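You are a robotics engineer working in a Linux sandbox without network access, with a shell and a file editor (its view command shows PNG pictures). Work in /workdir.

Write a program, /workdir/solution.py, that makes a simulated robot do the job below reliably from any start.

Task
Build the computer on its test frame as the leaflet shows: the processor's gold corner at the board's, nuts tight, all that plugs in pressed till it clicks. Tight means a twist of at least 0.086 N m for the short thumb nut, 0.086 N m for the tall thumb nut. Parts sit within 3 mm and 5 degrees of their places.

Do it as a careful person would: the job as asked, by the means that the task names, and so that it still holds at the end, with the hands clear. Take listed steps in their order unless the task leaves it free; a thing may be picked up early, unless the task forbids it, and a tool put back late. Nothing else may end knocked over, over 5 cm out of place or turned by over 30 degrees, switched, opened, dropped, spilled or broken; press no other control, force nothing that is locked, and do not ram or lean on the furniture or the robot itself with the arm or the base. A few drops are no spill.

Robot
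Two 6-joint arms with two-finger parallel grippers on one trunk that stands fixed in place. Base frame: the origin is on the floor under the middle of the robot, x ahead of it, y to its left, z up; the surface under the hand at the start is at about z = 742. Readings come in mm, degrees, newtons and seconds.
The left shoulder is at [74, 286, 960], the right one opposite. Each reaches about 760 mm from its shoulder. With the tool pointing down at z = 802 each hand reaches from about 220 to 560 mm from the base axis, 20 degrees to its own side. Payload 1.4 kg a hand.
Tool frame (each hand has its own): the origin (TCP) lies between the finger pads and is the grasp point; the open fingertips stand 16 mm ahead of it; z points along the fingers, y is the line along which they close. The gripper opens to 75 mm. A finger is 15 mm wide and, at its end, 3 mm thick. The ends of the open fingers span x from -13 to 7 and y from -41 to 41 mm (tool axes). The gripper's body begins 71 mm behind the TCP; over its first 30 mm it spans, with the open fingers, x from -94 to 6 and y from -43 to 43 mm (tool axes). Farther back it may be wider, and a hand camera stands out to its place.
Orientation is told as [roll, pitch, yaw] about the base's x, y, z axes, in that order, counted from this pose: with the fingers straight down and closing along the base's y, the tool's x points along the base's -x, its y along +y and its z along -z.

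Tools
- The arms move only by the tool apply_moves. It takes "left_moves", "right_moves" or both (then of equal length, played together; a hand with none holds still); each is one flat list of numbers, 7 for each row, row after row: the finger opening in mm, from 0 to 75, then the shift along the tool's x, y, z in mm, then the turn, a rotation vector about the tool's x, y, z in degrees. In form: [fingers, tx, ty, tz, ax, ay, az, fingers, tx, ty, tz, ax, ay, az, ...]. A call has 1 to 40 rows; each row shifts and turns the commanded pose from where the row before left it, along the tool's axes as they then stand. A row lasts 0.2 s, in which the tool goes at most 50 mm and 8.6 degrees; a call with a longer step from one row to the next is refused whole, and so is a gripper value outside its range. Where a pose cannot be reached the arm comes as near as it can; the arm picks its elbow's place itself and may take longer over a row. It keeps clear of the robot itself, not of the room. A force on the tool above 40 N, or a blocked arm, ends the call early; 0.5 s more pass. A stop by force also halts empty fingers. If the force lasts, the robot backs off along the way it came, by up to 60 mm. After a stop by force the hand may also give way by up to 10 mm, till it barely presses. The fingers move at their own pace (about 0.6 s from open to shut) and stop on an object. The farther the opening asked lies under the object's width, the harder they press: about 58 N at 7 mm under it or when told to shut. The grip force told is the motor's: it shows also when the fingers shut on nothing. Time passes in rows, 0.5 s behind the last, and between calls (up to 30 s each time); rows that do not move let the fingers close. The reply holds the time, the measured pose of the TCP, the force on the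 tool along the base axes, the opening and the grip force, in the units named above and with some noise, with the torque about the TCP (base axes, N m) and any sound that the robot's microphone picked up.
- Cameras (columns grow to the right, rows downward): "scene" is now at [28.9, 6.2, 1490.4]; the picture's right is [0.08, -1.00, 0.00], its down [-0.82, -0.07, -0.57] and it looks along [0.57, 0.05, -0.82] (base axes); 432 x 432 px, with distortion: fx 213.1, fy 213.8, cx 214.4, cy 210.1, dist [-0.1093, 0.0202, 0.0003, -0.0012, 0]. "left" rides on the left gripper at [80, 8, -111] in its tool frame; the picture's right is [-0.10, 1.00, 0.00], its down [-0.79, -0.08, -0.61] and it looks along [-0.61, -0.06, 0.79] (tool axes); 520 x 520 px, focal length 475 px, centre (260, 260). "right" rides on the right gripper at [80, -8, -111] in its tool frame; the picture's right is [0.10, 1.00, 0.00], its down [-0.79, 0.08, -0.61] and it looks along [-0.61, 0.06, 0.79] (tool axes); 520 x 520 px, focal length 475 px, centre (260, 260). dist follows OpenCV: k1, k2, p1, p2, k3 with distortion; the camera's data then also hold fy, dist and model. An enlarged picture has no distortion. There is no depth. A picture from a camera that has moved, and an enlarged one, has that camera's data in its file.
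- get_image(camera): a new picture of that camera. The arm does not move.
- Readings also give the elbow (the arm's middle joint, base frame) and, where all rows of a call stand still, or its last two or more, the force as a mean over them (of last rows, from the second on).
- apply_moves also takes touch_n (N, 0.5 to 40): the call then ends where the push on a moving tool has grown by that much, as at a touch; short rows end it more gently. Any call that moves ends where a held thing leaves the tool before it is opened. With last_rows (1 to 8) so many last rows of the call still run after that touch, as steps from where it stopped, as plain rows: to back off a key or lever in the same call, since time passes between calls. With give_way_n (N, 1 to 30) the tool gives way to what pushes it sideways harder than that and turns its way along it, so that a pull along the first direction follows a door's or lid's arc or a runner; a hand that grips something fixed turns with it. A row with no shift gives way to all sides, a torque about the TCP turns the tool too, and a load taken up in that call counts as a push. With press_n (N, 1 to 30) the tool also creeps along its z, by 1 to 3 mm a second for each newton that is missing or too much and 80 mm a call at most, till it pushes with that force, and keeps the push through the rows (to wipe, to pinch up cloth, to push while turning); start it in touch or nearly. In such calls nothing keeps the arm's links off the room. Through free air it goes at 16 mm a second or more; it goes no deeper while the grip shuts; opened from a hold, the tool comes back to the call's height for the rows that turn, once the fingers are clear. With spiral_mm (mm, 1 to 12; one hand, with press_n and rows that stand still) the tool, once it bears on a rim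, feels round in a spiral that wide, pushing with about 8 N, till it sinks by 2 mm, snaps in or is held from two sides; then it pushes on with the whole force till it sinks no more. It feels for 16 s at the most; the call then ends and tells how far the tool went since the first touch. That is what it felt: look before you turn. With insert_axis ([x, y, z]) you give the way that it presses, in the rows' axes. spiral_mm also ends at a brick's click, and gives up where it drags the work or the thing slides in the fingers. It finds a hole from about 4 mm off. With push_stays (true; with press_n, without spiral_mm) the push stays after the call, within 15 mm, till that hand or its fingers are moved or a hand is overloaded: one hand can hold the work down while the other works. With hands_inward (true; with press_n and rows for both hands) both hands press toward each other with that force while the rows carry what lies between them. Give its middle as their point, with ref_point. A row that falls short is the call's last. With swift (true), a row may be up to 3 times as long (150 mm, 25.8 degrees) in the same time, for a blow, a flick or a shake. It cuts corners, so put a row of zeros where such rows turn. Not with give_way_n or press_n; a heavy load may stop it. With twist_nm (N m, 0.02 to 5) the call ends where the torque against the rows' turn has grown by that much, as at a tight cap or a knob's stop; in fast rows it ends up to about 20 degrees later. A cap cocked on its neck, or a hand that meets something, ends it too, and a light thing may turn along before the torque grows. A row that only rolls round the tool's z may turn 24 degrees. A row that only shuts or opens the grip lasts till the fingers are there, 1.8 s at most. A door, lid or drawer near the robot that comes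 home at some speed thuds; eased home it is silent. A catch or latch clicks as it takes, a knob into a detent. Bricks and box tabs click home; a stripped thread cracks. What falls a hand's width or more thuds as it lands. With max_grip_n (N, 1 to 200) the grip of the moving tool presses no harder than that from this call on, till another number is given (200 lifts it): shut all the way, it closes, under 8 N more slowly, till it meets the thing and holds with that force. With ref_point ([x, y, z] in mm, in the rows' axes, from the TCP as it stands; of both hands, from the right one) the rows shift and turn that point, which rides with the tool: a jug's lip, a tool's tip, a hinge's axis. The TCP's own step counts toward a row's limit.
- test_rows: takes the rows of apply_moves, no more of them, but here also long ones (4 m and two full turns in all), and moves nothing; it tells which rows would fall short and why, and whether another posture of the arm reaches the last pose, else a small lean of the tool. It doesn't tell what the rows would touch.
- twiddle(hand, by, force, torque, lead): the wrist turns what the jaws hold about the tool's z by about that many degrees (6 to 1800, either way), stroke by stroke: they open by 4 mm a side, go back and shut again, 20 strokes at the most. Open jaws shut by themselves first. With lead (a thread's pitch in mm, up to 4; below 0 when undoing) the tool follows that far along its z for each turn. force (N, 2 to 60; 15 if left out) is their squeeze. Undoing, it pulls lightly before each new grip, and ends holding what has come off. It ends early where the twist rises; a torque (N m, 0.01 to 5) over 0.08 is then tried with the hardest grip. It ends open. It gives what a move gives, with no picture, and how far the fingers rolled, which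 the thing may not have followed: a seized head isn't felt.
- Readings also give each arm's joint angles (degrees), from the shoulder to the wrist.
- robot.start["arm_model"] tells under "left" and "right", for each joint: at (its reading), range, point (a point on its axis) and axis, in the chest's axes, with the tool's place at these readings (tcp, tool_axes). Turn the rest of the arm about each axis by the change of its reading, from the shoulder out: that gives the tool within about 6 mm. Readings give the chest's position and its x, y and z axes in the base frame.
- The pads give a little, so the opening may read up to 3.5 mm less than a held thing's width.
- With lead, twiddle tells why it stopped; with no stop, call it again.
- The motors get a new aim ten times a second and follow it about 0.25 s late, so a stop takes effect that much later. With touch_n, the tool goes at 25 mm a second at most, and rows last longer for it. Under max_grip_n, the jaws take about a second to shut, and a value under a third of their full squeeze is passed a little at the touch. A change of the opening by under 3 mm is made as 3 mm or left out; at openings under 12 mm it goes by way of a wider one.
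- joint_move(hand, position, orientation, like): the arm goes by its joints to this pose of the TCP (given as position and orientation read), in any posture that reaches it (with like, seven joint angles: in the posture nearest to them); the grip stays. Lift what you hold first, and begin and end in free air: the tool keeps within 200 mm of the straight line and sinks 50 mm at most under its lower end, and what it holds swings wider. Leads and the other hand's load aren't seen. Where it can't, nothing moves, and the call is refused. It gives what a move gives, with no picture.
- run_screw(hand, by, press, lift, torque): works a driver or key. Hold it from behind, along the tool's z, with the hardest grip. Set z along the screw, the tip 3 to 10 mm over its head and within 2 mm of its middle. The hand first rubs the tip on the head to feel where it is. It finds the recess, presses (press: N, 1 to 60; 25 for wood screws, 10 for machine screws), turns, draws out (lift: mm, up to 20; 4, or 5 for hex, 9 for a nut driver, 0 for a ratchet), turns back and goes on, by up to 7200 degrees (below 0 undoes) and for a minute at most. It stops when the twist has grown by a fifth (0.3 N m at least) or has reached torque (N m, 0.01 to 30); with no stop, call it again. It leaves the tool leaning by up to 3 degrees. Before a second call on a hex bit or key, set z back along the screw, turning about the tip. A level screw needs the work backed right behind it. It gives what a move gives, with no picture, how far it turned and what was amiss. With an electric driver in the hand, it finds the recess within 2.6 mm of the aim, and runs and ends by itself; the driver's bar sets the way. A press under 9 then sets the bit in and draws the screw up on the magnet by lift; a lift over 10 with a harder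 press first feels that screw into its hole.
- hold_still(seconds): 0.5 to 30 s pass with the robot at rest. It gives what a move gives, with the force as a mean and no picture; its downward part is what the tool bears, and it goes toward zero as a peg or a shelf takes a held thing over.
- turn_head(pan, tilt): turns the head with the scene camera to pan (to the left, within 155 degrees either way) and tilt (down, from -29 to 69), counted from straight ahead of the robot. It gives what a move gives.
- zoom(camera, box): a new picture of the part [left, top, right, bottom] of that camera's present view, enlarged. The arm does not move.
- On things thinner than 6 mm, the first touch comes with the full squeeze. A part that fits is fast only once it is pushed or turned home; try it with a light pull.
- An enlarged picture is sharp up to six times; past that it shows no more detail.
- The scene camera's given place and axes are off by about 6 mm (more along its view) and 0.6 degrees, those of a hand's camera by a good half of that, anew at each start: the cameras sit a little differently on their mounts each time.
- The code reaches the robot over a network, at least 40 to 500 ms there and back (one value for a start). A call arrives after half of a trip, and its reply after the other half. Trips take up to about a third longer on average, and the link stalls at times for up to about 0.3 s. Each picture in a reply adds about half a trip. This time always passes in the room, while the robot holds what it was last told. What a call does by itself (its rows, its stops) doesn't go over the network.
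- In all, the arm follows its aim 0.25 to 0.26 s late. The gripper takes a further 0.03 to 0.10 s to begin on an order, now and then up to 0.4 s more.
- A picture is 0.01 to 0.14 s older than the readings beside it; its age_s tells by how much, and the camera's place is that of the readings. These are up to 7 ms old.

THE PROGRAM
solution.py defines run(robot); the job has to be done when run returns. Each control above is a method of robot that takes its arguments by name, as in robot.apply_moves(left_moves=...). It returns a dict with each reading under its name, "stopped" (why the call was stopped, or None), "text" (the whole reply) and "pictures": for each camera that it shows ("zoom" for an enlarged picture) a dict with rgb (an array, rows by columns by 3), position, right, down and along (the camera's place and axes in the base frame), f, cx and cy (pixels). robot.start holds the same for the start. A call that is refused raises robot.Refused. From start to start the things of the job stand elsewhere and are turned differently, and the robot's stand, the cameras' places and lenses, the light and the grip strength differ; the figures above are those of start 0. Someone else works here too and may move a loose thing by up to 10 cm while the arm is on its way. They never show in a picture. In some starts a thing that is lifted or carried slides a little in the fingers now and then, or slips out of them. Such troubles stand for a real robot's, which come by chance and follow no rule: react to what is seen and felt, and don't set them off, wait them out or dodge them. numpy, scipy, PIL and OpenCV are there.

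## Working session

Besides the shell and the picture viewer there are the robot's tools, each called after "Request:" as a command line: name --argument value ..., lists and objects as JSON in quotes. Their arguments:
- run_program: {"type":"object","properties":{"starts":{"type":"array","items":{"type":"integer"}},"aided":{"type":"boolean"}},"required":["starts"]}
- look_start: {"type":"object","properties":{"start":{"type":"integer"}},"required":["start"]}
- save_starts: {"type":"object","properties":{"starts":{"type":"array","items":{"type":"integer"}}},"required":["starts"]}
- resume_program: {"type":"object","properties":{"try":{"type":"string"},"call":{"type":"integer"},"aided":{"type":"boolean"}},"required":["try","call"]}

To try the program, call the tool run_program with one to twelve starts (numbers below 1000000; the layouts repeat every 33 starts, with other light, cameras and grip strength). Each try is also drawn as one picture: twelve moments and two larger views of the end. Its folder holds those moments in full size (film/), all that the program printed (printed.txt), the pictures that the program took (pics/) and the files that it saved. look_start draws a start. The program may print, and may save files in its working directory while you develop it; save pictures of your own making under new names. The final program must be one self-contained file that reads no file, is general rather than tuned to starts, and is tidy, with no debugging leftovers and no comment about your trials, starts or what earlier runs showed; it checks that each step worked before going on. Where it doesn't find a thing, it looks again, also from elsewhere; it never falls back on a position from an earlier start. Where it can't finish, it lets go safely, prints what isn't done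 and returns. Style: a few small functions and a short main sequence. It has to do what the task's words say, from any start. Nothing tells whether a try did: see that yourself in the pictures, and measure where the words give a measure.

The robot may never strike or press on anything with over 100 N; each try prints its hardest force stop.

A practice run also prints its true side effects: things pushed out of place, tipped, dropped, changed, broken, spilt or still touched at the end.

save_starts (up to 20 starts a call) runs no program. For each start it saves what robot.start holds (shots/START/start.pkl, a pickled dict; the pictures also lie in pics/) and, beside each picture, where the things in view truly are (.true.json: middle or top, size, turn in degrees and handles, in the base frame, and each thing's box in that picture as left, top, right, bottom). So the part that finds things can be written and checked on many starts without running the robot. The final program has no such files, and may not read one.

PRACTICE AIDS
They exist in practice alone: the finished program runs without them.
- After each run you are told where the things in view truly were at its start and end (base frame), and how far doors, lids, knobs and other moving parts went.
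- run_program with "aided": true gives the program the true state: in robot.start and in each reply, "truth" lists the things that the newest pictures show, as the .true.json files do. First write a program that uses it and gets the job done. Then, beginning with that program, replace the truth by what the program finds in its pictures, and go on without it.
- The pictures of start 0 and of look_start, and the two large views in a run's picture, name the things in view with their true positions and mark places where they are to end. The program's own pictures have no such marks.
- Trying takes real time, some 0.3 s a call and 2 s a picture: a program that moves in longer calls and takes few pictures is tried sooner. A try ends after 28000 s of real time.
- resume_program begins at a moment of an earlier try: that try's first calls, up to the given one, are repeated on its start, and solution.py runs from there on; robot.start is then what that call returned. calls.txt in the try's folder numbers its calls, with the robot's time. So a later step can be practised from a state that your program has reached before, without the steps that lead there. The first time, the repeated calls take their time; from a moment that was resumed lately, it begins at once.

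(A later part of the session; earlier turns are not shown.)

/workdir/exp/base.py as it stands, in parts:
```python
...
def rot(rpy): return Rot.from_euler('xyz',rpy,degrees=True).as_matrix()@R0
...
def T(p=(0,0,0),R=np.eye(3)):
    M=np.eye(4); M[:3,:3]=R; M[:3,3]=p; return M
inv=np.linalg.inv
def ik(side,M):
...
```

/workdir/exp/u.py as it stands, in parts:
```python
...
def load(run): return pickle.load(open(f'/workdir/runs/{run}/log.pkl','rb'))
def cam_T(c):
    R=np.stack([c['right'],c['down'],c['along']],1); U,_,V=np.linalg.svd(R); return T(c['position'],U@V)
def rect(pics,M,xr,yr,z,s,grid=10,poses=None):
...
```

Request:
run_program --starts '[4]' --aided true

```text
start 4: the program ran to its end; ended at 112 s after 109 calls; force stops 0; side effects: none; picture: runs/011_start4/film.png
truly, at the start (base frame, mm): test frame middle [582.0, 9.0, 758.0], turned -86.0 degrees; main board middle [636.0, 289.0, 779.0], turned -90.0 degrees; processor middle [405.0, 235.0, 758.0], turned 0.0 degrees; finned cooler middle [372.0, -214.0, 765.0], turned 169.0 degrees; power supply middle [561.0, -352.0, 788.0], turned -90.0 degrees; short thumb nut middle [346.0, 404.0, 750.0], turned 168.0 degrees; tall thumb nut middle [511.0, 365.0, 769.0], turned -90.0 degrees; memory module middle [546.0, -190.0, 766.0], turned -90.0 degrees; solid state drive middle [691.0, -190.0, 798.0], turned -90.0 degrees; aerial middle [706.0, -295.0, 802.0], turned -90.0 degrees; short thumb nut middle [322.0, 272.0, 750.0], turned -63.0 degrees; tall thumb nut middle [492.0, 292.0, 755.0], turned -11.0 degrees; memory module middle [546.0, -232.0, 766.0], turned -90.0 degrees; solid state drive middle [691.0, -235.0, 798.0], turned -90.0 degrees; aerial middle [706.0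, -350.0, 802.0], turned -90.0 degrees; graphics card middle [546.0, -280.0, 782.0], turned -90.0 degrees
truly, at the end (base frame, mm): test frame middle [515.0, -2.0, 758.0], turned -90.0 degrees; main board middle [636.0, 289.0, 779.0], turned -90.0 degrees; processor middle [405.0, 235.0, 758.0], turned 0.0 degrees; finned cooler middle [372.0, -214.0, 765.0], turned 169.0 degrees; power supply middle [561.0, -352.0, 788.0], turned -90.0 degrees; short thumb nut middle [346.0, 404.0, 750.0], turned 168.0 degrees; tall thumb nut middle [511.0, 365.0, 769.0], turned -90.0 degrees; memory module middle [546.0, -190.0, 766.0], turned -90.0 degrees; solid state drive middle [691.0, -190.0, 798.0], turned -90.0 degrees; short thumb nut middle [322.0, 272.0, 750.0], turned -63.0 degrees; tall thumb nut middle [492.0, 292.0, 755.0], turned -11.0 degrees; memory module middle [546.0, -232.0, 766.0], turned -90.0 degrees; solid state drive middle [691.0, -235.0, 798.0], turned -90.0 degrees; graphics card middle [546.0, -280.0, 782.0], turned -90.0 degrees; cooler fan middle [426.0, -330.0, 755.0], turned 87.0 degrees; clock cell middle [458.0, 362.0, 758.0], turned -90.0 degrees
 t 95.0 p [536.7 -70.8 767.8] err [3.99 3.84 7.8 ] [ 0.47 -1.07  0.61] F [0.0, 1.0, 1.6] g 13.8 51.4 
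 t 99.4 p [530.7 -69.1 766.9] err [86.8  27.18 22.55] [  6.5  -19.82  -0.55] F [15.4, 5.9, 1.9] g 13.8 50.9 
[  0.1 -15.    5.2]
 t 101.2 p [518.6 -70.4 766.7] err [101.16  28.29  21.79] [  6.72 -22.32  -1.39] F [15.9, 5.3, -0.3] g 13.8 51.0 
[  0.  -17.4   4.3]
 t 103.0 p [498.3 -73.1 766.3] err [106.7   27.92  20.61] [  6.76 -23.47  -2.37] F [14.6, 3.0, 0.3] g 13.8 51.3 
[ -0.1 -18.5   3.3]
 t 104.8 p [477.3 -75.4 766. ] err [111.05  27.94  19.4 ] [  6.85 -23.93  -2.89] F [16.0, 2.9, 0.2] g 14.1 51.3 
[ -0.2 -19.    2.8]
 t 106.6 p [454.1 -77.2 765.2] err [112.76  28.47  17.63] [  6.94 -24.05  -3.7 ] F [16.1, 2.7, -0.1] g 13.8 50.7 
[ -0.2 -19.2   2. ]
```

```bash
cd /workdir && cat > /tmp/a.py <<'E'
import sys; sys.path.insert(0,'/workdir/exp')
from u import *
log=load('011_start4')
prev=None
for i,e in enumerate(log[:97]):
    r=e['state']; M=T(r['left_position'],rot(r['left_orientation']))
    q=np.array(r['left_joint angles'])[[0,1,3,4,5,6]]; qc=ik('left',e['cmd'])
    print(i,'%.1f'%r['time_s'],e['cmd'][:3,3],M[:3,3]-e['cmd'][:3,3],q-qc,r['left_contact_force'])
print(log[5]['r']['text'])
E
python3 /tmp/a.py
```

```text
0 2.4 [420. 120. 860.] [1.1 0.5 0.2] [-0.12 -0.03 -0.   -0.17 -0.1  -0.12] [-10.1, 4.2, -0.6]
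1 3.2 [420.  120.  859.7] [1.5 0.3 0.7] [-0.12 -0.05 -0.04 -0.21 -0.1  -0.22] [-3.6, 1.1, -0.6]
2 4.0 [420.  120.  859.4] [1.5 0.3 1. ] [-0.12 -0.07 -0.08 -0.15 -0.1  -0.22] [-2.7, 1.7, 0.0]
3 4.8 [420.  120.  859.1] [1.6 0.3 1.3] [-0.12 -0.08 -0.12 -0.09 -0.1  -0.22] [-3.3, 2.0, 0.6]
4 5.6 [420.  120.  858.8] [1.6 0.2 1.6] [-0.12 -0.1  -0.16 -0.03 -0.1  -0.22] [-3.4, 1.7, -0.6]
5 6.4 [420.  120.  858.5] [1.6 0.2 1.8] [-0.12 -0.12 -0.21  0.02 -0.1  -0.22] [-3.4, 1.2, -0.3]
6 7.2 [420.  120.  858.2] [1.6 0.1 2.1] [-0.12 -0.13 -0.35  0.08 -0.1  -0.22] [-2.5, 1.9, 1.5]
7 8.0 [420.  120.  857.9] [0.5 0.1 1.1] [-0.12 -0.15 -0.09  0.14 -0.1  -0.22] [-6.6, 3.8, 0.4]
8 8.8 [420.  120.  857.6] [0.7 0.4 1.3] [-0.12 -0.17 -0.13  0.1  -0.1  -0.22] [-1.7, 0.7, -0.2]
9 9.6 [420.  120.  857.3] [0.8 0.2 1.6] [-0.12 -0.19 -0.17  0.15 -0.1  -0.22] [-0.9, -0.4, 0.3]
10 10.4 [420. 120. 857.] [0.8 0.2 1.9] [-0.12 -0.2  -0.21  0.21 -0.1  -0.22] [-0.3, 0.4, 0.5]
11 11.2 [420.  120.  856.7] [0.8 0.2 1.9] [-0.12 -0.12 -0.25  0.17 -0.1  -0.22] [0.4, 0.2, 1.2]
12 12.0 [420.  120.  856.4] [0.8 0.2 2.2] [-0.12 -0.14 -0.29  0.23 -0.1  -0.22] [0.5, 0.4, 1.4]
13 12.8 [420.  120.  856.1] [0.8 0.2 2.5] [-0.12 -0.16 -0.33  0.29 -0.1  -0.22] [-1.1, 0.5, 1.6]
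14 13.7 [420.  120.  855.8] [0.7 0.2 2.8] [-0.12 -0.17 -0.37  0.34 -0.1  -0.22] [0.7, 0.2, 1.4]
15 14.5 [420.  120.  855.5] [-0.6  0.7  1.4] [-0.02 -0.29 -0.01  0.2  -0.1  -0.12] [3.7, -1.1, 0.7]
16 15.3 [420.  120.  855.2] [-0.8  0.9  1.6] [-0.12 -0.21 -0.05  0.36 -0.1  -0.12] [0.8, 0.4, 0.6]
17 16.1 [420.  120.  854.9] [-0.9  0.8  1.7] [-0.02 -0.23 -0.09  0.41 -0.1  -0.12] [-0.7, 0.8, 0.1]
18 16.9 [420.  120.  854.6] [-0.8  0.8  2.1] [-0.12 -0.24 -0.13  0.47 -0.1  -0.12] [-1.7, 0.9, 1.5]
19 17.7 [420.  120.  854.3] [-0.9  0.8  2.3] [-0.02 -0.26 -0.17  0.53 -0.1  -0.12] [0.0, 0.9, 0.3]
20 18.5 [420. 120. 854.] [-0.5  0.7  2.1] [-0.12 -0.28 -0.01  0.39 -0.1  -0.12] [0.8, -0.5, 0.4]
21 19.3 [420.  120.3 854. ] [-0.6  0.6  2.1] [-0.08 -0.25 -0.06  0.41 -0.1  -0.08] [-0.3, 1.8, -0.5]
22 20.1 [420.  120.6 854. ] [-0.6  0.3  2.1] [-0.04 -0.22 -0.11  0.43 -0.1  -0.04] [-0.9, 0.1, 0.1]
23 20.9 [420.  120.9 854. ] [-0.6  0.   2.1] [-0.01 -0.19 -0.16  0.45 -0.1  -0.01] [0.1, 0.5, 0.8]
24 21.8 [420.  121.2 854. ] [-0.6 -0.3  2. ] [ 0.03 -0.16 -0.21  0.47 -0.1   0.03] [-0.6, 0.2, -0.9]
25 22.6 [420.  121.5 854. ] [-0.6 -0.6  2. ] [ 0.06 -0.13 -0.26  0.49 -0.1   0.06] [-0.2, 0.4, 0.8]
26 23.4 [420.  121.8 854. ] [-0.3 -0.7  1.9] [-0.   -0.11 -0.31  0.41 -0.1   0.1 ] [0.0, -0.1, 0.4]
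27 24.2 [420.  122.1 854. ] [-0.1 -0.8  1.9] [ 0.03 -0.08 -0.36  0.43 -0.1   0.13] [0.5, -0.3, 0.8]
28 25.0 [420.  122.4 854. ] [-0.2 -1.1  1.9] [ 0.07 -0.05 -0.41  0.45 -0.1   0.17] [0.9, 0.3, 0.2]
29 25.8 [420.  122.7 854. ] [-0.1 -1.2  1.8] [ 0.11 -0.02 -0.46  0.48 -0.1   0.21] [0.4, 0.1, 0.8]
30 26.6 [420. 123. 854.] [-0.1 -1.5  1.8] [ 0.14  0.01 -0.51  0.5  -0.1   0.24] [-0.1, 0.1, 0.4]
31 27.4 [420.  123.3 854. ] [-0.2 -1.8  1.8] [ 0.18  0.04 -0.55  0.52 -0.1   0.28] [0.6, 0.1, 1.8]
32 28.2 [420.  123.6 854. ] [-0.6 -0.9  1.2] [ 0.11  0.07 -0.4   0.54 -0.1   0.21] [1.2, -0.6, 0.9]
33 29.0 [420.  123.9 854. ] [-0.6 -1.1  1.2] [ 0.15  0.1  -0.45  0.56 -0.1   0.25] [0.8, -1.2, 0.6]
34 29.8 [420.  124.2 854. ] [-0.5 -0.8  1.2] [ 0.08  0.12 -0.5   0.58 -0.1   0.18] [0.1, -0.6, -0.1]
35 30.6 [420.  124.5 854. ] [-1.5 -0.7 -0. ] [ 0.12  0.15 -0.15  0.4  -0.1   0.22] [0.9, -1.4, 1.0]
36 31.4 [420.  124.8 854. ] [-1.1 -0.3 -0.4] [ 0.06  0.18 -0.1   0.32 -0.1   0.26] [3.2, -1.9, -0.3]
37 32.3 [420.  125.1 854. ] [-1.3 -0.6 -0.5] [ 0.09  0.21 -0.15  0.44 -0.1   0.29] [2.8, -0.8, 0.1]
38 33.1 [420.  125.4 854. ] [-1.  -0.2 -0.6] [ 0.03  0.24 -0.2   0.46 -0.1   0.13] [-2.2, 0.3, 0.0]
39 33.9 [420.  125.7 854. ] [-1.2 -0.7 -0.3] [ 0.06  0.26 -0.25  0.48 -0.1   0.26] [1.2, -1.2, -0.3]
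40 34.7 [420. 126. 854.] [-1.2 -0.9 -0.4] [ 0.1   0.29 -0.29  0.5  -0.1   0.2 ] [1.3, -1.5, -0.2]
41 35.5 [420.3 126.  854. ] [-1.5 -0.9 -0.4] [ 0.11  0.23 -0.18  0.45 -0.1   0.21] [1.0, -0.4, -0.3]
42 36.3 [420.6 126.  854. ] [-1.8 -0.9 -0.4] [ 0.13  0.16 -0.07  0.41 -0.1   0.23] [1.2, -0.1, -1.1]
43 37.1 [420.9 126.  854. ] [-2.1 -0.7 -0.4] [ 0.15  0.1   0.04  0.36 -0.1   0.25] [-1.4, 1.1, -0.1]
44 37.9 [421.2 126.  854. ] [-1.3 -0.9  0.5] [ 0.16  0.03 -0.24  0.41 -0.1   0.26] [-9.6, 3.9, -1.3]
45 38.7 [421.5 126.  854. ] [-1.3 -1.4  0.7] [ 0.18 -0.03 -0.13  0.36 -0.1   0.28] [-9.3, 3.2, -0.8]
46 39.5 [421.8 126.  854. ] [-1.4 -1.4  0.8] [ 0.19 -0.1  -0.02  0.22 -0.1   0.29] [-2.7, 0.7, -0.4]
47 40.3 [422.1 126.  854. ] [-0.7 -1.7  1.1] [ 0.21 -0.07 -0.2   0.27 -0.1   0.31] [-3.3, 1.3, 1.1]
48 41.1 [422.4 126.  854. ] [-0.9 -1.7  1.1] [ 0.22 -0.13 -0.09  0.22 -0.1   0.32] [-1.9, 0.4, 0.3]
49 41.9 [422.7 126.  854. ] [-1.2 -1.7  1.1] [ 0.24 -0.2   0.02  0.17 -0.1   0.34] [-2.4, 1.1, 0.1]
50 42.7 [423. 126. 854.] [-1.1 -1.9  1.4] [ 0.25 -0.16 -0.06  0.13 -0.1   0.35] [-3.2, 0.1, -1.0]
51 43.5 [423.3 126.  854. ] [-1.4 -1.9  1.5] [ 0.27 -0.23  0.05  0.08 -0.1   0.37] [-2.1, 1.0, -0.3]
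52 44.4 [423.6 126.  854. ] [-1.2 -1.8  1.3] [ 0.28 -0.3   0.17  0.03 -0.1   0.38] [-3.5, 0.4, 0.4]
53 45.2 [423.9 126.  854. ] [-1.  -2.   1.5] [ 0.3  -0.26  0.08  0.18 -0.1   0.4 ] [-3.4, 1.4, -0.1]
54 46.0 [424.2 126.  854. ] [-0.9 -1.5  2.1] [ 0.21 -0.33  0.09  0.13 -0.1   0.31] [-2.6, 0.7, -0.2]
55 46.8 [424.5 126.  854. ] [-0.4 -1.9  1.4] [ 0.23 -0.19  0.01  0.08 -0.1   0.33] [-3.0, 0.7, 0.1]
56 47.6 [424.8 126.  854. ] [-0.7 -1.9  1.4] [ 0.24 -0.26  0.12  0.04 -0.1   0.34] [-3.0, 0.7, -0.4]
57 48.4 [425.1 126.  854. ] [-0.4 -1.1  0.5] [ 0.06 -0.13  0.14 -0.11 -0.1   0.26] [-8.6, 2.5, -0.5]
58 49.2 [425.4 126.  854. ] [-1.1 -1.4  0.8] [ 0.17 -0.29  0.26 -0.06 -0.1   0.27] [-2.2, -0.1, -0.9]
59 50.0 [425.7 126.  854. ] [-1.4 -1.4  0.8] [ 0.19 -0.36  0.37 -0.11 -0.1   0.29] [-2.3, 1.6, 0.4]
60 50.8 [426. 126. 854.] [-1.  -1.6  0.2] [ 0.2  -0.23  0.29 -0.16 -0.1   0.3 ] [-3.7, 0.9, 0.4]
61 51.6 [426. 126. 853.] [-0.4 -1.5  1. ] [ 0.2  -0.09 -0.04  0.03 -0.1   0.3 ] [-10.4, 3.9, -1.1]
62 52.4 [426. 126. 852.] [ 0.4 -2.   1.7] [ 0.2  -0.15 -0.28  0.12 -0.1   0.3 ] [-1.2, -1.5, 0.5]
63 53.2 [426. 126. 851.] [-0.1 -3.1  2.1] [ 0.3  -0.11 -0.31  0.21 -0.1   0.3 ] [7.5, -3.5, 1.3]
64 54.0 [426. 126. 850.] [ 0.8 -1.3  2. ] [ 0.1  -0.07 -0.43  0.3  -0.1   0.2 ] [0.5, -0.8, 1.4]
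65 54.8 [426. 126. 849.] [ 0.7 -1.3  3. ] [ 0.1  -0.13 -0.56  0.49 -0.1   0.2 ] [0.6, -0.5, 1.1]
66 55.6 [426. 126. 848.] [ 0.6 -1.4  2.4] [ 0.1  -0.09 -0.49  0.38 -0.1   0.2 ] [0.0, -0.7, 1.8]
67 56.5 [426. 126. 847.] [ 0.4 -1.3  2.7] [ 0.1  -0.05 -0.61  0.57 -0.1   0.2 ] [2.7, -1.2, 0.8]
68 57.3 [426. 126. 846.] [ 0.8 -1.6  3.2] [ 0.1  -0.02 -0.74  0.55 -0.1   0.2 ] [0.4, -0.5, 0.4]
69 58.1 [426. 126. 845.] [-0.4 -0.6  1.6] [ 0.1  -0.08 -0.16  0.34 -0.1   0.2 ] [-0.6, -0.9, 0.6]
70 58.9 [426. 126. 844.] [-0.4 -0.6  2.6] [ 0.1  -0.15 -0.28  0.53 -0.1   0.2 ] [0.1, -0.3, 0.5]
71 59.7 [426. 126. 843.] [-0.6 -0.9  1.9] [ 0.1  -0.21 -0.1   0.31 -0.1   0.2 ] [1.6, -0.9, 0.9]
72 60.5 [426. 126. 842.] [-0.6 -1.1  2.6] [ 0.1  -0.28 -0.22  0.4  -0.1   0.2 ] [-3.7, 1.7, 0.9]
73 61.3 [426. 126. 839.] [-0.9 -0.4  2.3] [ 0.1  -0.28 -0.08  0.36 -0.1   0.2 ] [-9.4, 3.9, 0.6]
74 62.1 [426. 126. 836.] [-0.3 -1.8  3.4] [ 0.2  -0.39 -0.12  0.31 -0.1   0.2 ] [-0.9, 0.3, 1.7]
75 63.0 [426. 126. 833.] [-0.5 -1.   3.4] [ 0.1  -0.21 -0.35  0.66 -0.1   0.2 ] [-1.5, 1.1, 1.0]
76 63.8 [426. 126. 830.] [-0.5 -1.   3.4] [ 0.1  -0.33 -0.27  0.5  -0.1   0.2 ] [0.2, 0.2, 0.8]
77 64.6 [426. 126. 827.] [-0.3 -1.1  3. ] [ 0.1  -0.35 -0.09  0.34 -0.1   0.2 ] [0.2, -0.4, 0.9]
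78 65.4 [426. 126. 824.] [ 0.1 -1.8  2.1] [ 0.2  -0.29 -0.09  0.18 -0.1   0.2 ] [2.6, -1.2, 0.5]
79 66.2 [426. 126. 821.] [ 0.1 -1.4  2.3] [ 0.1  -0.13 -0.39  0.41 -0.1   0.2 ] [-0.4, 0.1, 0.7]
80 67.0 [426. 126. 818.] [ 0.5 -2.3  2.2] [ 0.2  -0.07 -0.47  0.44 -0.1   0.2 ] [5.1, -1.6, 0.6]
81 67.8 [426. 126. 818.] [ 0.3 -1.4  2.1] [ 0.1  -0.07 -0.47  0.44 -0.1   0.2 ] [-0.2, -1.0, -0.3]
82 68.6 [426. 126. 818.] [ 0.3 -1.4  2.1] [ 0.1  -0.07 -0.47  0.44 -0.1   0.2 ] [0.1, -0.5, 0.2]
83 69.4 [426. 126. 818.] [ 0.3 -1.4  2.1] [ 0.1  -0.07 -0.47  0.44 -0.1   0.2 ] [0.1, -1.4, 0.3]
84 70.2 [426. 126. 818.] [ 0.3 -1.3  2. ] [ 0.1  -0.07 -0.47  0.44 -0.1   0.2 ] [0.5, -0.6, -0.3]
85 71.0 [426. 126. 818.] [ 0.3 -1.3  2. ] [ 0.1  -0.07 -0.47  0.44 -0.1   0.2 ] [1.0, -0.7, 1.1]
86 71.8 [426. 126. 818.] [ 0.2 -1.3  2. ] [ 0.1  -0.07 -0.47  0.44 -0.1   0.2 ] [0.0, 0.3, 0.9]
87 72.7 [426. 126. 848.] [-2.2 -0.2 -5.8] [ 0.1   0.71  0.21 -0.22 -0.1   0.2 ] [-0.4, -0.2, -1.4]
88 74.5 [426. 126. 845.] [-0.4 -0.6 -2.2] [ 0.    0.52 -0.36  0.24 -0.1   0.2 ] [0.8, -0.7, -1.3]
89 76.3 [426. 126. 842.] [-0.8 -0.7 -0.4] [ 0.1   0.42 -0.52  0.6  -0.1   0.2 ] [2.5, -0.9, -0.7]
90 78.1 [426. 126. 839.] [ 0.3 -0.5 -0.1] [ 0.    0.22 -0.38  0.36 -0.1   0.1 ] [0.8, -0.6, 2.3]
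91 79.9 [426. 126. 836.] [-0.1 -0.9  1.5] [ 0.1   0.01 -0.42  0.41 -0.1   0.2 ] [1.2, -1.5, 0.0]
92 81.7 [426. 126. 833.] [ 0.4 -0.9  3. ] [ 0.1  -0.21 -0.45  0.56 -0.1   0.2 ] [1.1, -0.1, 1.6]
93 83.5 [426. 126. 830.] [ 0.5 -0.7  2.4] [ 0.   -0.13 -0.47  0.4  -0.1   0.1 ] [-1.2, 0.1, 1.3]
94 85.3 [426. 126. 827.] [-0.3 -0.3  2.5] [ 0.   -0.25 -0.19  0.44 -0.1   0.1 ] [-1.8, 1.5, 0.5]
95 87.1 [426. 126. 824.] [-0.3 -0.8  2.1] [ 0.1  -0.09 -0.29  0.48 -0.1   0.2 ] [-2.1, 0.8, 0.3]
96 89.1 [300. 300. 950.] [ 2.2 -1.7 -0.2] [ 0.4   0.55 -0.53  0.08  0.2   0.5 ] [3.6, -0.5, -1.8]
time_s: 6.4
left_position: [421.6, 120.2, 860.3]
left_orientation: [-0.2, -0.3, 0.0]
left_contact_force: [-3.4, 1.2, -0.3]
left_wrist_torque: [-0.02, -0.01, -0.04]
left_finger_gap: 74.9
left_grip_force: 0.0
left_joint angles: [23.9, 41.9, 0.0, 74.7, 63.1, 89.9, 23.8]
left_elbow: [240.0, 221.1, 1156.0]
right_position: [312.7, -242.5, 996.8]
right_orientation: [-0.3, 0.1, 0.0]
right_contact_force: [0.9, 0.8, -0.7]
right_wrist_torque: [0.0, -0.01, -0.05]
right_finger_gap: 74.9
right_grip_force: 0.0
right_joint angles: [11.1, 6.7, 0.0, 93.7, 79.8, 90.3, 11.1]
right_elbow: [110.1, -290.0, 1222.0]
left joints allow a turn about the tool's z of: [150.0, -90.0]
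chest position: [0.0, 0.1, 959.9]
chest axes: [[1.0, 0.0, 0.0], [0.0, 1.0, 0.0], [0.0, 0.0, 1.0]]
head pan, tilt: [2.4, 63.3]
```

```bash
cd /workdir && cat > /tmp/a.py <<'E'
import sys; sys.path.insert(0,'/workdir/exp')
from u import *
for run in ('009_start2','008_start0'):
    log=load(run)
    k=0
    for i,e in enumerate(log):
        if e['name'] in('get_image','zoom'):
            n,c=list(e['r']['pictures'].items())[0]
            if e['name']=='get_image': print(i,n,np.array(e['state'][e['side']+'_position']).round(),np.array(e['state'][e['side']+'_orientation']).round(),e['state'][e['side']+'_finger_gap'],end=' | ')
    print()
E
python3 /tmp/a.py; cat mont.py; ls runs/009_start2/pics | head -5; ls runs/009_start2/pics | wc -l
```

```text
3 left [417.  20. 882.] [ -0. -10. -30.] 75.1 | 6 left [417.  20. 882.] [  0. -10. -30.] 49.9 | 9 left [418.  20. 882.] [ -0. -10. -30.] 24.9 | 12 left [417.  20. 882.] [  0. -10. -30.] 11.9 | 15 left [417.  20. 881.] [  0. -10. -30.] 0.0 | 19 left [412. 335. 887.] [ -0.   0. -70.] 75.1 | 22 left [368. 303. 879.] [ -0. -15.  -0.] 75.1 | 25 left [425. 281. 891.] [ 0. -0. 70.] 75.1 | 28 left [473. 332. 836.] [ -0.   0. -70.] 75.1 | 31 left [458. 319. 831.] [  0. -15.  -1.] 75.1 | 34 left [486. 322. 837.] [-0. -0. 69.] 75.1 | 37 left [390. 331. 835.] [ -0.   0. -70.] 75.1 | 40 left [378. 321. 833.] [  0. -15.  -0.] 75.1 | 43 left [406. 324. 837.] [-0. -0. 70.] 75.1 | 46 left [391. 271. 833.] [ -0.   0. -70.] 75.1 | 49 left [378. 260. 831.] [  0. -14.  -0.] 75.1 | 52 left [405. 264. 836.] [ 0. -0. 69.] 75.1 | 55 left [460. 272. 832.] [ -0.   0. -70.] 75.1 | 58 left [446. 260. 830.] [  0. -15.  -1.] 75.1 | 61 left [476. 264. 836.] [ 0. -0. 69.] 75.1 | 64 left [279. 289. 849.] [ -0.   0. -70.] 75.1 | 67 left [255. 272. 842.] [  0.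 -15.  -1.] 75.1 | 70 left [291. 268. 849.] [ 0. -1. 70.] 75.1 | 73 left [238. 352. 827.] [  0.   0. -70.] 75.1 | 76 left [223. 343. 822.] [  1. -15.  -1.] 75.1 | 79 left [222. 343. 821.] [  0. -14.   2.] 75.1 | 82 left [208. 303. 820.] [  2.  -7. -36.] 75.1 | 85 left [208. 302. 820.] [  2.  -7. -36.] 75.1 | 88 left [206. 297. 819.] [  2.  -6. -23.] 75.1 | 91 left [207. 318. 819.] [  2.  -5. -34.] 75.1 | 94 left [193. 364. 810.] [  1. -13.  -6.] 75.1 | 97 left [193. 364. 810.] [  1. -13.  -6.] 75.1 | 101 left [326. 198. 850.] [ 10.  -0. -94.] 75.1 | 104 left [245. 192. 814.] [  6. -24. -36.] 75.1 | 107 left [265.  81. 827.] [ -7. -18.  38.] 75.1 | 110 left [277. 169. 762.] [  7. -13. -90.] 75.1 | 113 left [267. 177. 756.] [  1. -24. -46.] 74.8 | 116 left [266. 176. 756.] [  0. -24. -44.] 75.1 | 119 left [470. 112. 836.] [ -1.  -1. -90.] 75.1 | 122 left [452. 113. 832.] [ -1. -15. -30.] 75.1 | 125 left [471.  88. 840.] [-1. -9. 40.] 75.1 | 128 left [346.   7. 831.] [ -0.  -1. -89.] 75.1 | 131 left [321.   2. 825.] [ -1. -15. -30.] 75.1 | 134 left [339. -23. 832.] [-1. -9. 40.] 75.1 | 137 left [414. 113. 856.] [ -0.  -1. -90.] 75.1 | 140 left [381. 110. 849.] [ -2. -15. -30.] 75.1 | 143 left [402.  73. 854.] [-1. -9. 40.] 75.1 | 148 right [ 381. -280.  984.] [-0. -0.  0.] 75.1 | 151 right [ 380. -280.  984.] [-0. -0.  0.] 49.9 | 154 right [ 381. -280.  984.] [-0. -0.  0.] 24.9 | 157 right [ 381. -280.  984.] [-0. -0.  0.] 11.9 | 160 right [ 381. -280.  984.] [-0. -0.  0.] 0.0 | 164 right [ 370. -177.  924.] [ -0.  -1. -70.] 74.5 | 167 right [ 296. -211.  909.] [ -0. -15.  -0.] 74.5 | 170 right [ 354. -253.  925.] [-1. -0. 70.] 74.5 | 173 right [ 330. -232.  907.] [  0.  -0. -69.] 74.5 | 176 right [ 272. -256.  895.] [ -1. -15.   0.] 74.5 | 179 right [ 313. -288.  907.] [-0.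  0. 70.] 74.5 | 182 right [ 414. -225.  925.] [  0.  -0. -70.] 74.5 | 185 right [ 350. -257.  909.] [ -0. -15.  -0.] 74.5 | 188 right [ 401. -294.  924.] [-0. -0. 70.] 74.5 | 191 right [ 518. -190.  918.] [  0.  -0. -70.] 74.5 | 194 right [ 460. -212.  902.] [ -0. -15.  -0.] 74.5 | 197 right [ 503. -243.  917.] [-0. -0. 70.] 74.5 | 200 right [ 475. -313.  911.] [  0. -15.   0.] 74.5 | 203 right [ 517. -347.  928.] [-0.  0. 70.] 74.5 | 206 right [ 390. -326.  925.] [  0.  -0. -70.] 74.5 | 209 right [ 332. -349.  913.] [ -0. -15.  -0.] 74.5 | 212 right [ 374. -382.  926.] [-0. -0. 69.] 74.5 | 215 right [ 214. -162.  857.] [  0.  -0. -70.] 74.5 | 218 right [ 200. -165.  855.] [  2.  -5. -48.] 74.5 | 221 right [ 197. -180.  858.] [-1. -2. 41.] 74.5 | 224 right [ 197. -202.  856.] [-1. -2. 26.] 74.5 | 227 right [ 197. -202.  856.] [-1. -2. 26.] 74.5 | 230 right [ 197. -202.  856.] [-1. -2. 26.] 74.5 | 234 right [ 421. -101.  938.] [ 1.  0. 90.] 74.5 | 237 right [334. -87. 917.] [  0. -15.  30.] 74.5 | 240 right [366.  20. 927.] [  0. -10. -41.] 74.5 | 243 right [ 331. -110.  828.] [ 1.  0. 90.] 74.5 | 246 right [ 309. -108.  824.] [  0. -14.  30.] 74.5 | 249 right [328. -81. 828.] [  0. -10. -40.] 74.5 | 252 right [480. -80. 832.] [ 0. -0. 90.] 74.5 | 255 right [460. -78. 822.] [  0. -14.  30.] 74.5 | 258 right [478. -52. 830.] [  0. -10. -41.] 74.5 | 
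3 left [431.  98. 853.] [ 0. -0.  0.] 74.9 | 7 left [430.  60. 903.] [-0. -0. -0.] 74.9 | 11 left [418.  60. 901.] [ 0.  6. -0.] 74.9 | 15 left [458.  40. 906.] [ 11.  -7. -60.] 74.9 | 19 left [438. 121. 902.] [ -9. -10.  40.] 74.9 | 23 left [465.  23. 910.] [-11. -10. -40.] 74.9 | 27 left [458.  99. 854.] [ -0. -33.  -0.] 74.9 | 31 left [458. 100. 858.] [ -0. -14.  -0.] 74.9 | 35 left [534. 300. 929.] [  0. -14.   0.] 74.9 | 39 left [525. 301. 882.] [  0. -13.   0.] 74.9 | 43 left [524. 299. 880.] [-12.  -6.  60.] 74.9 | 47 left [524. 301. 879.] [ 11.  -7. -60.] 74.9 | 51 left [488. 300. 908.] [ 1.  3. -8.] 74.9 | 55 left [406. 311. 839.] [  1. -16.  -7.] 74.9 | 59 left [404. 310. 842.] [-16.  -3.  72.] 74.9 | 63 left [364. 317. 873.] [ 0.  8. -7.] 74.9 | 69 right [ 432. -231.  902.] [ 0. -0. -0.] 74.9 | 73 right [ 430. -229.  899.] [ -0.   0. -70.] 74.9 | 77 right [ 431. -261.  899.] [ 0.  0. 80.] 74.9 | 81 right [ 498. -266.  929.] [-0. -0. 25.] 74.9 | 85 right [ 498. -243.  904.] [  0.   0. -45.] 74.9 | 89 right [ 510. -273.  904.] [ 0.  0. 94.] 74.9 | 93 right [ 307. -355.  885.] [-0.  0. 25.] 74.9 | 97 right [ 329. -147.  838.] [ 0.  0. 25.] 74.9 | 101 right [ 331. -147.  835.] [  0.   0. 105.] 74.9 | 105 right [216. -86. 836.] [-0.  0. 93.] 74.9 | 
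import sys,cv2,numpy as np
# mont.py out cols scale files...
out,cols,sc=sys.argv[1],int(sys.argv[2]),float(sys.argv[3])
ims=[cv2.imread(f) for f in sys.argv[4:]]
S=int(sc)
def fit(i):
    k=S/max(i.shape[:2]); i=cv2.resize(i,None,fx=k,fy=k,interpolation=cv2.INTER_CUBIC if k>1 else cv2.INTER_AREA)
    o=np.zeros((S,S,3),np.uint8); o[:i.shape[0],:i.shape[1]]=i[:S,:S]; return o
ims=[fit(i) for i in ims]
for i,f in zip(ims,sys.argv[4:]): cv2.putText(i,'/'.join(f.split('/')[-3:]).replace('pics/','').replace('.png',''),(3,14),0,.45,(0,255,255),1)
while len(ims)%cols: ims.append(np.zeros_like(ims[0]))
cv2.imwrite(out,np.vstack([np.hstack(ims[i:i+cols]) for i in range(0,len(ims),cols)]))
000_left.json
000_left.png
000_right.json
000_right.png
000_scene.json
342
```

```bash
cd /workdir && cat > /tmp/a.py <<'E'
import sys; sys.path.insert(0,'/workdir/exp')
from u import *
log=load('009_start2')
def g(i): return cv2.resize(list(log[i]['r']['pictures'].values())[0]['rgb'][::-1,::-1,::-1],(520,520))
cv2.imwrite('/tmp/m.png',np.vstack([np.hstack([g(i) for i in r]) for r in ((19,28,43),(119,137,167),(64,182,9))]))
E
python3 /tmp/a.py
```

```text
(no output)
```

View /tmp/m.png

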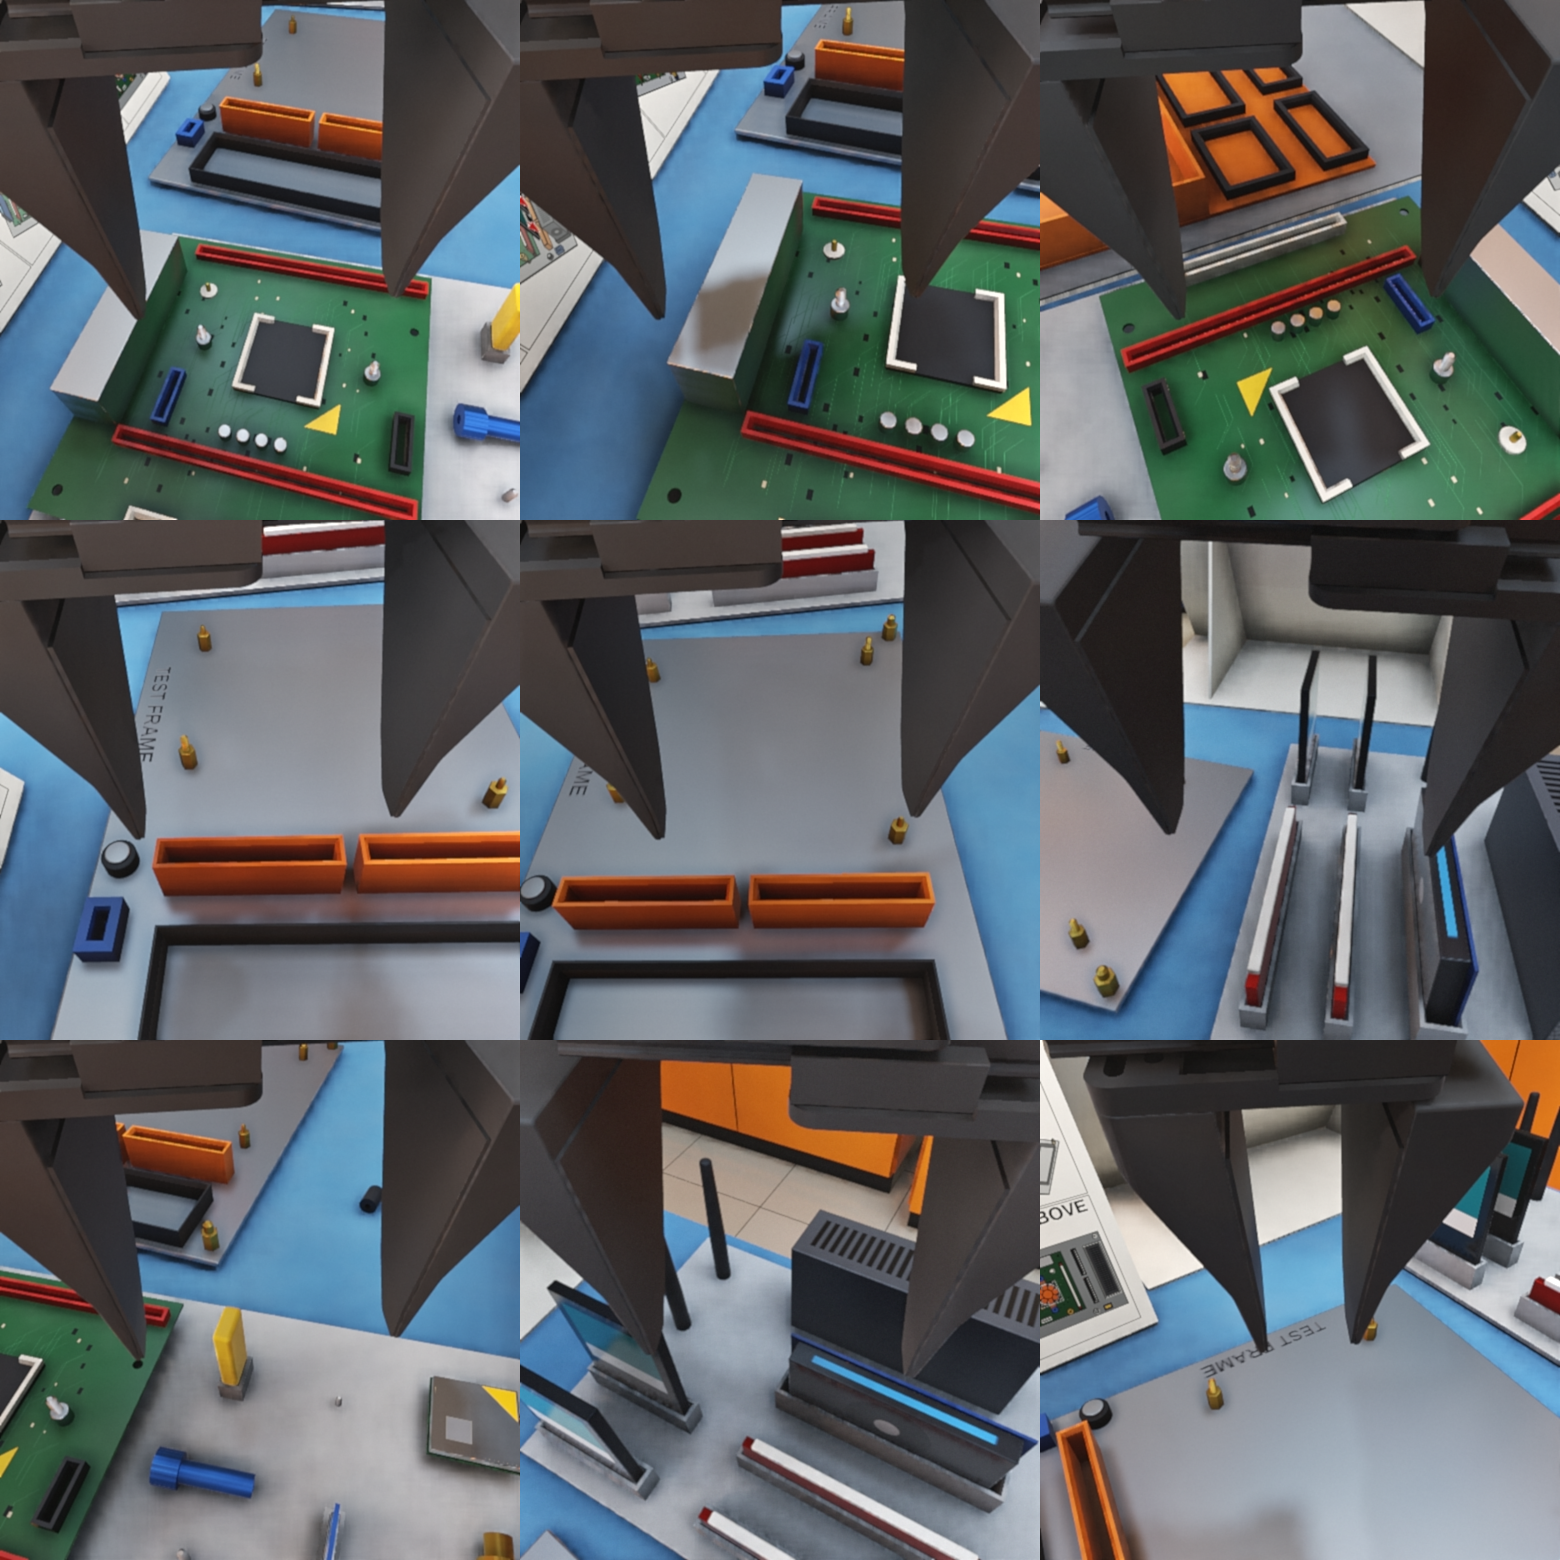

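```bash
cd /workdir && cat > /tmp/a.py <<'E'
import sys; sys.path.insert(0,'/workdir/exp')
from u import *
log=load('010_start4')
ims=[]
for i,e in enumerate(log):
    if e['name'] in('get_image','zoom'):
        n,c=list(e['r']['pictures'].items())[0]; s=e['state']
        print(i,e['args'],[ (np.array(s[k+'_position']).round(),np.array(s[k+'_orientation']).round(),s[k+'_finger_gap']) for k in('left','right')])
        ims.append(cv2.resize(c['rgb'][...,::-1],(390,390)))
while len(ims)%4: ims.append(ims[0]*0)
cv2.imwrite('/tmp/m.png',np.vstack([np.hstack(ims[i:i+4]) for i in range(0,len(ims),4)]))
E
python3 /tmp/a.py
```

```text
3 {'camera': 'scene', 'box': [130, 130, 300, 300]} [(array([417.,  64., 957.]), array([-2., -3.,  0.]), 74.9), (array([ 379., -201.,  960.]), array([-0.,  0.,  0.]), 74.9)]
5 {'camera': 'scene', 'box': [130, 130, 300, 300]} [(array([406.,  69., 961.]), array([-80.,  -0.,   0.]), 74.9), (array([ 379., -201.,  960.]), array([-0.,  0.,  0.]), 74.9)]
7 {'camera': 'scene', 'box': [130, 130, 300, 300]} [(array([405.,  70., 960.]), array([-80.,  -0.,   0.]), 0.0), (array([ 379., -201.,  960.]), array([-0.,  0.,  0.]), 74.9)]
9 {'camera': 'scene', 'box': [130, 130, 300, 300]} [(array([407.,  71., 961.]), array([ -3., -80.,   3.]), 74.9), (array([ 379., -201.,  960.]), array([-0.,  0.,  0.]), 74.9)]
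12 {'camera': 'right'} [(array([375., 130., 900.]), array([-0., -0.,  0.]), 74.9), (array([ 380., -119.,  999.]), array([  0., -50.,  90.]), 74.9)]
16 {'camera': 'right'} [(array([276., 372., 947.]), array([ 0., -0.,  0.]), 74.9), (array([532., -75., 825.]), array([  0., -15.,   4.]), 35.8)]
18 {'camera': 'right'} [(array([276., 372., 947.]), array([ 0., -0.,  0.]), 74.9), (array([536., -72., 771.]), array([  1., -16.,   4.]), 35.8)]
26 {'camera': 'scene'} [(array([276., 372., 947.]), array([ 0., -0.,  0.]), 74.9), (array([433., -79., 840.]), array([ -1., -15.,   4.]), 35.8)]
```

View /tmp/m.png

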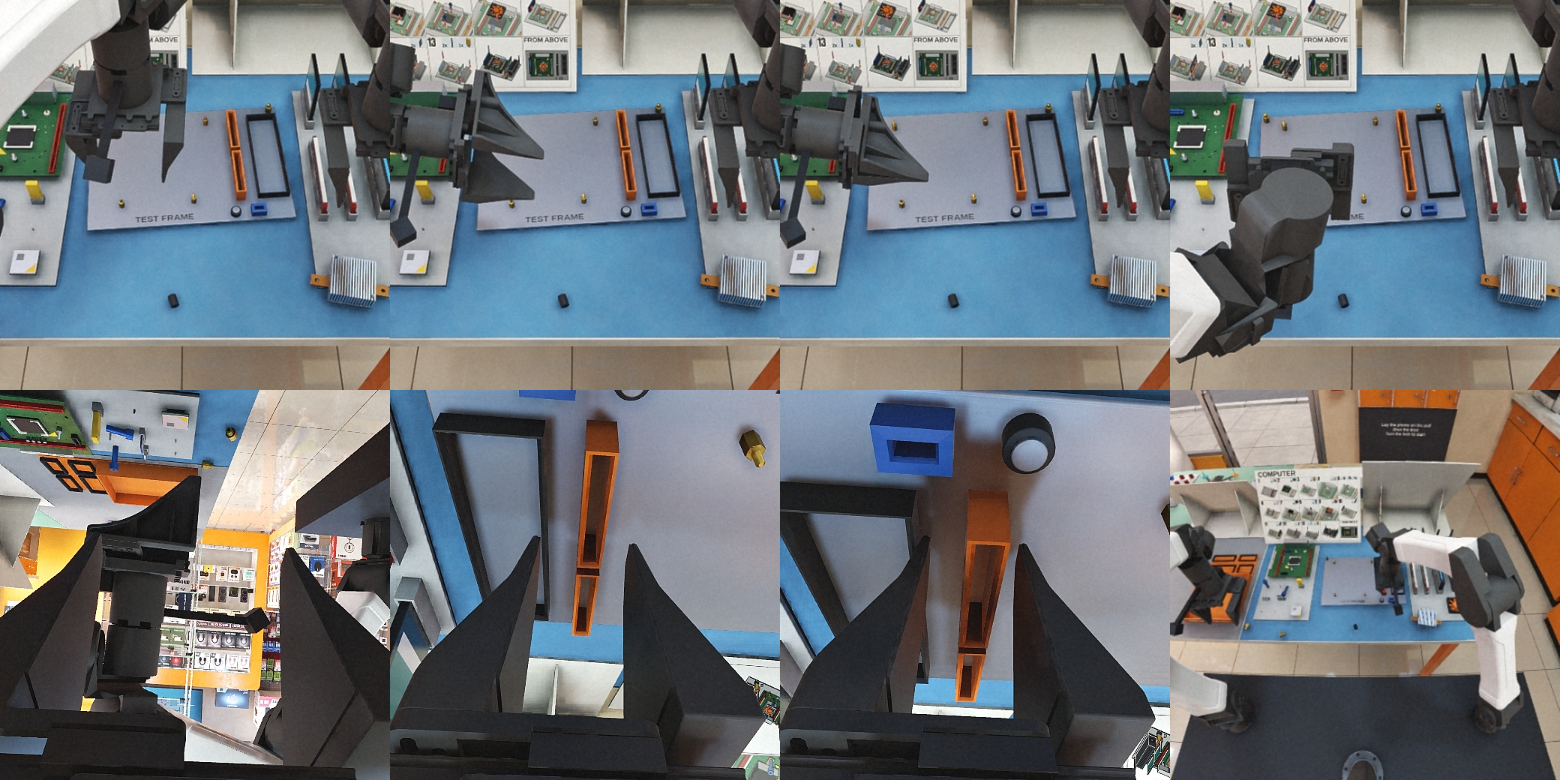

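```bash
cd /workdir && cat > /tmp/a.py <<'E'
import sys; sys.path.insert(0,'/workdir/exp')
from u import *
log=load('009_start2')
out=[]
for i,side in ((3,'left'),(148,'right')):
    e=log[i]; c=e['r']['pictures'][side]; s=e['state']; H=T(s[side+'_position'],rot(s[side+'_orientation']))
    print(inv(H)@cam_T(c), log[i+1]['args'])
    for sg in (1,-1):
        M=H@T([0,sg*37.5,0],np.array([[1,0,0],[0,0,-1],[0,1,0.]]))
        im=rect([c],M,(-95,20),(-80,25),0,6.5,grid=0); im=(255*(im/255)**.6).astype(np.uint8)
        for x in range(-90,20,10):
            cv2.putText(im,'%d'%x,(int((x+95)*6.5)-10,12),0,.4,(0,255,255),1)
            for y in range(-70,25,10): cv2.circle(im,(int((x+95)*6.5),int((25-y)*6.5)),1,(255,0,255),-1)
        for y in range(-70,25,10): cv2.putText(im,'%d'%y,(0,int((25-y)*6.5)),0,.4,(0,255,255),1)
        out.append(im)
cv2.imwrite('/tmp/m.png',np.vstack([np.hstack(out[:2]),np.hstack(out[2:])]))
E
python3 /tmp/a.py
```

```text
[[  -0.1    -0.79   -0.61   80.06]
 [   1.     -0.08   -0.06    8.55]
 [  -0.     -0.61    0.79 -111.4 ]
 [   0.      0.      0.      1.  ]] {'camera': 'left', 'box': [130.0, 100.0, 390.0, 360.0]}
[[   0.1    -0.79   -0.61   80.54]
 [   1.      0.08    0.06   -8.44]
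 [  -0.     -0.61    0.79 -111.65]
 [   0.      0.      0.      1.  ]] {'camera': 'right', 'box': [130.0, 100.0, 390.0, 360.0]}
```

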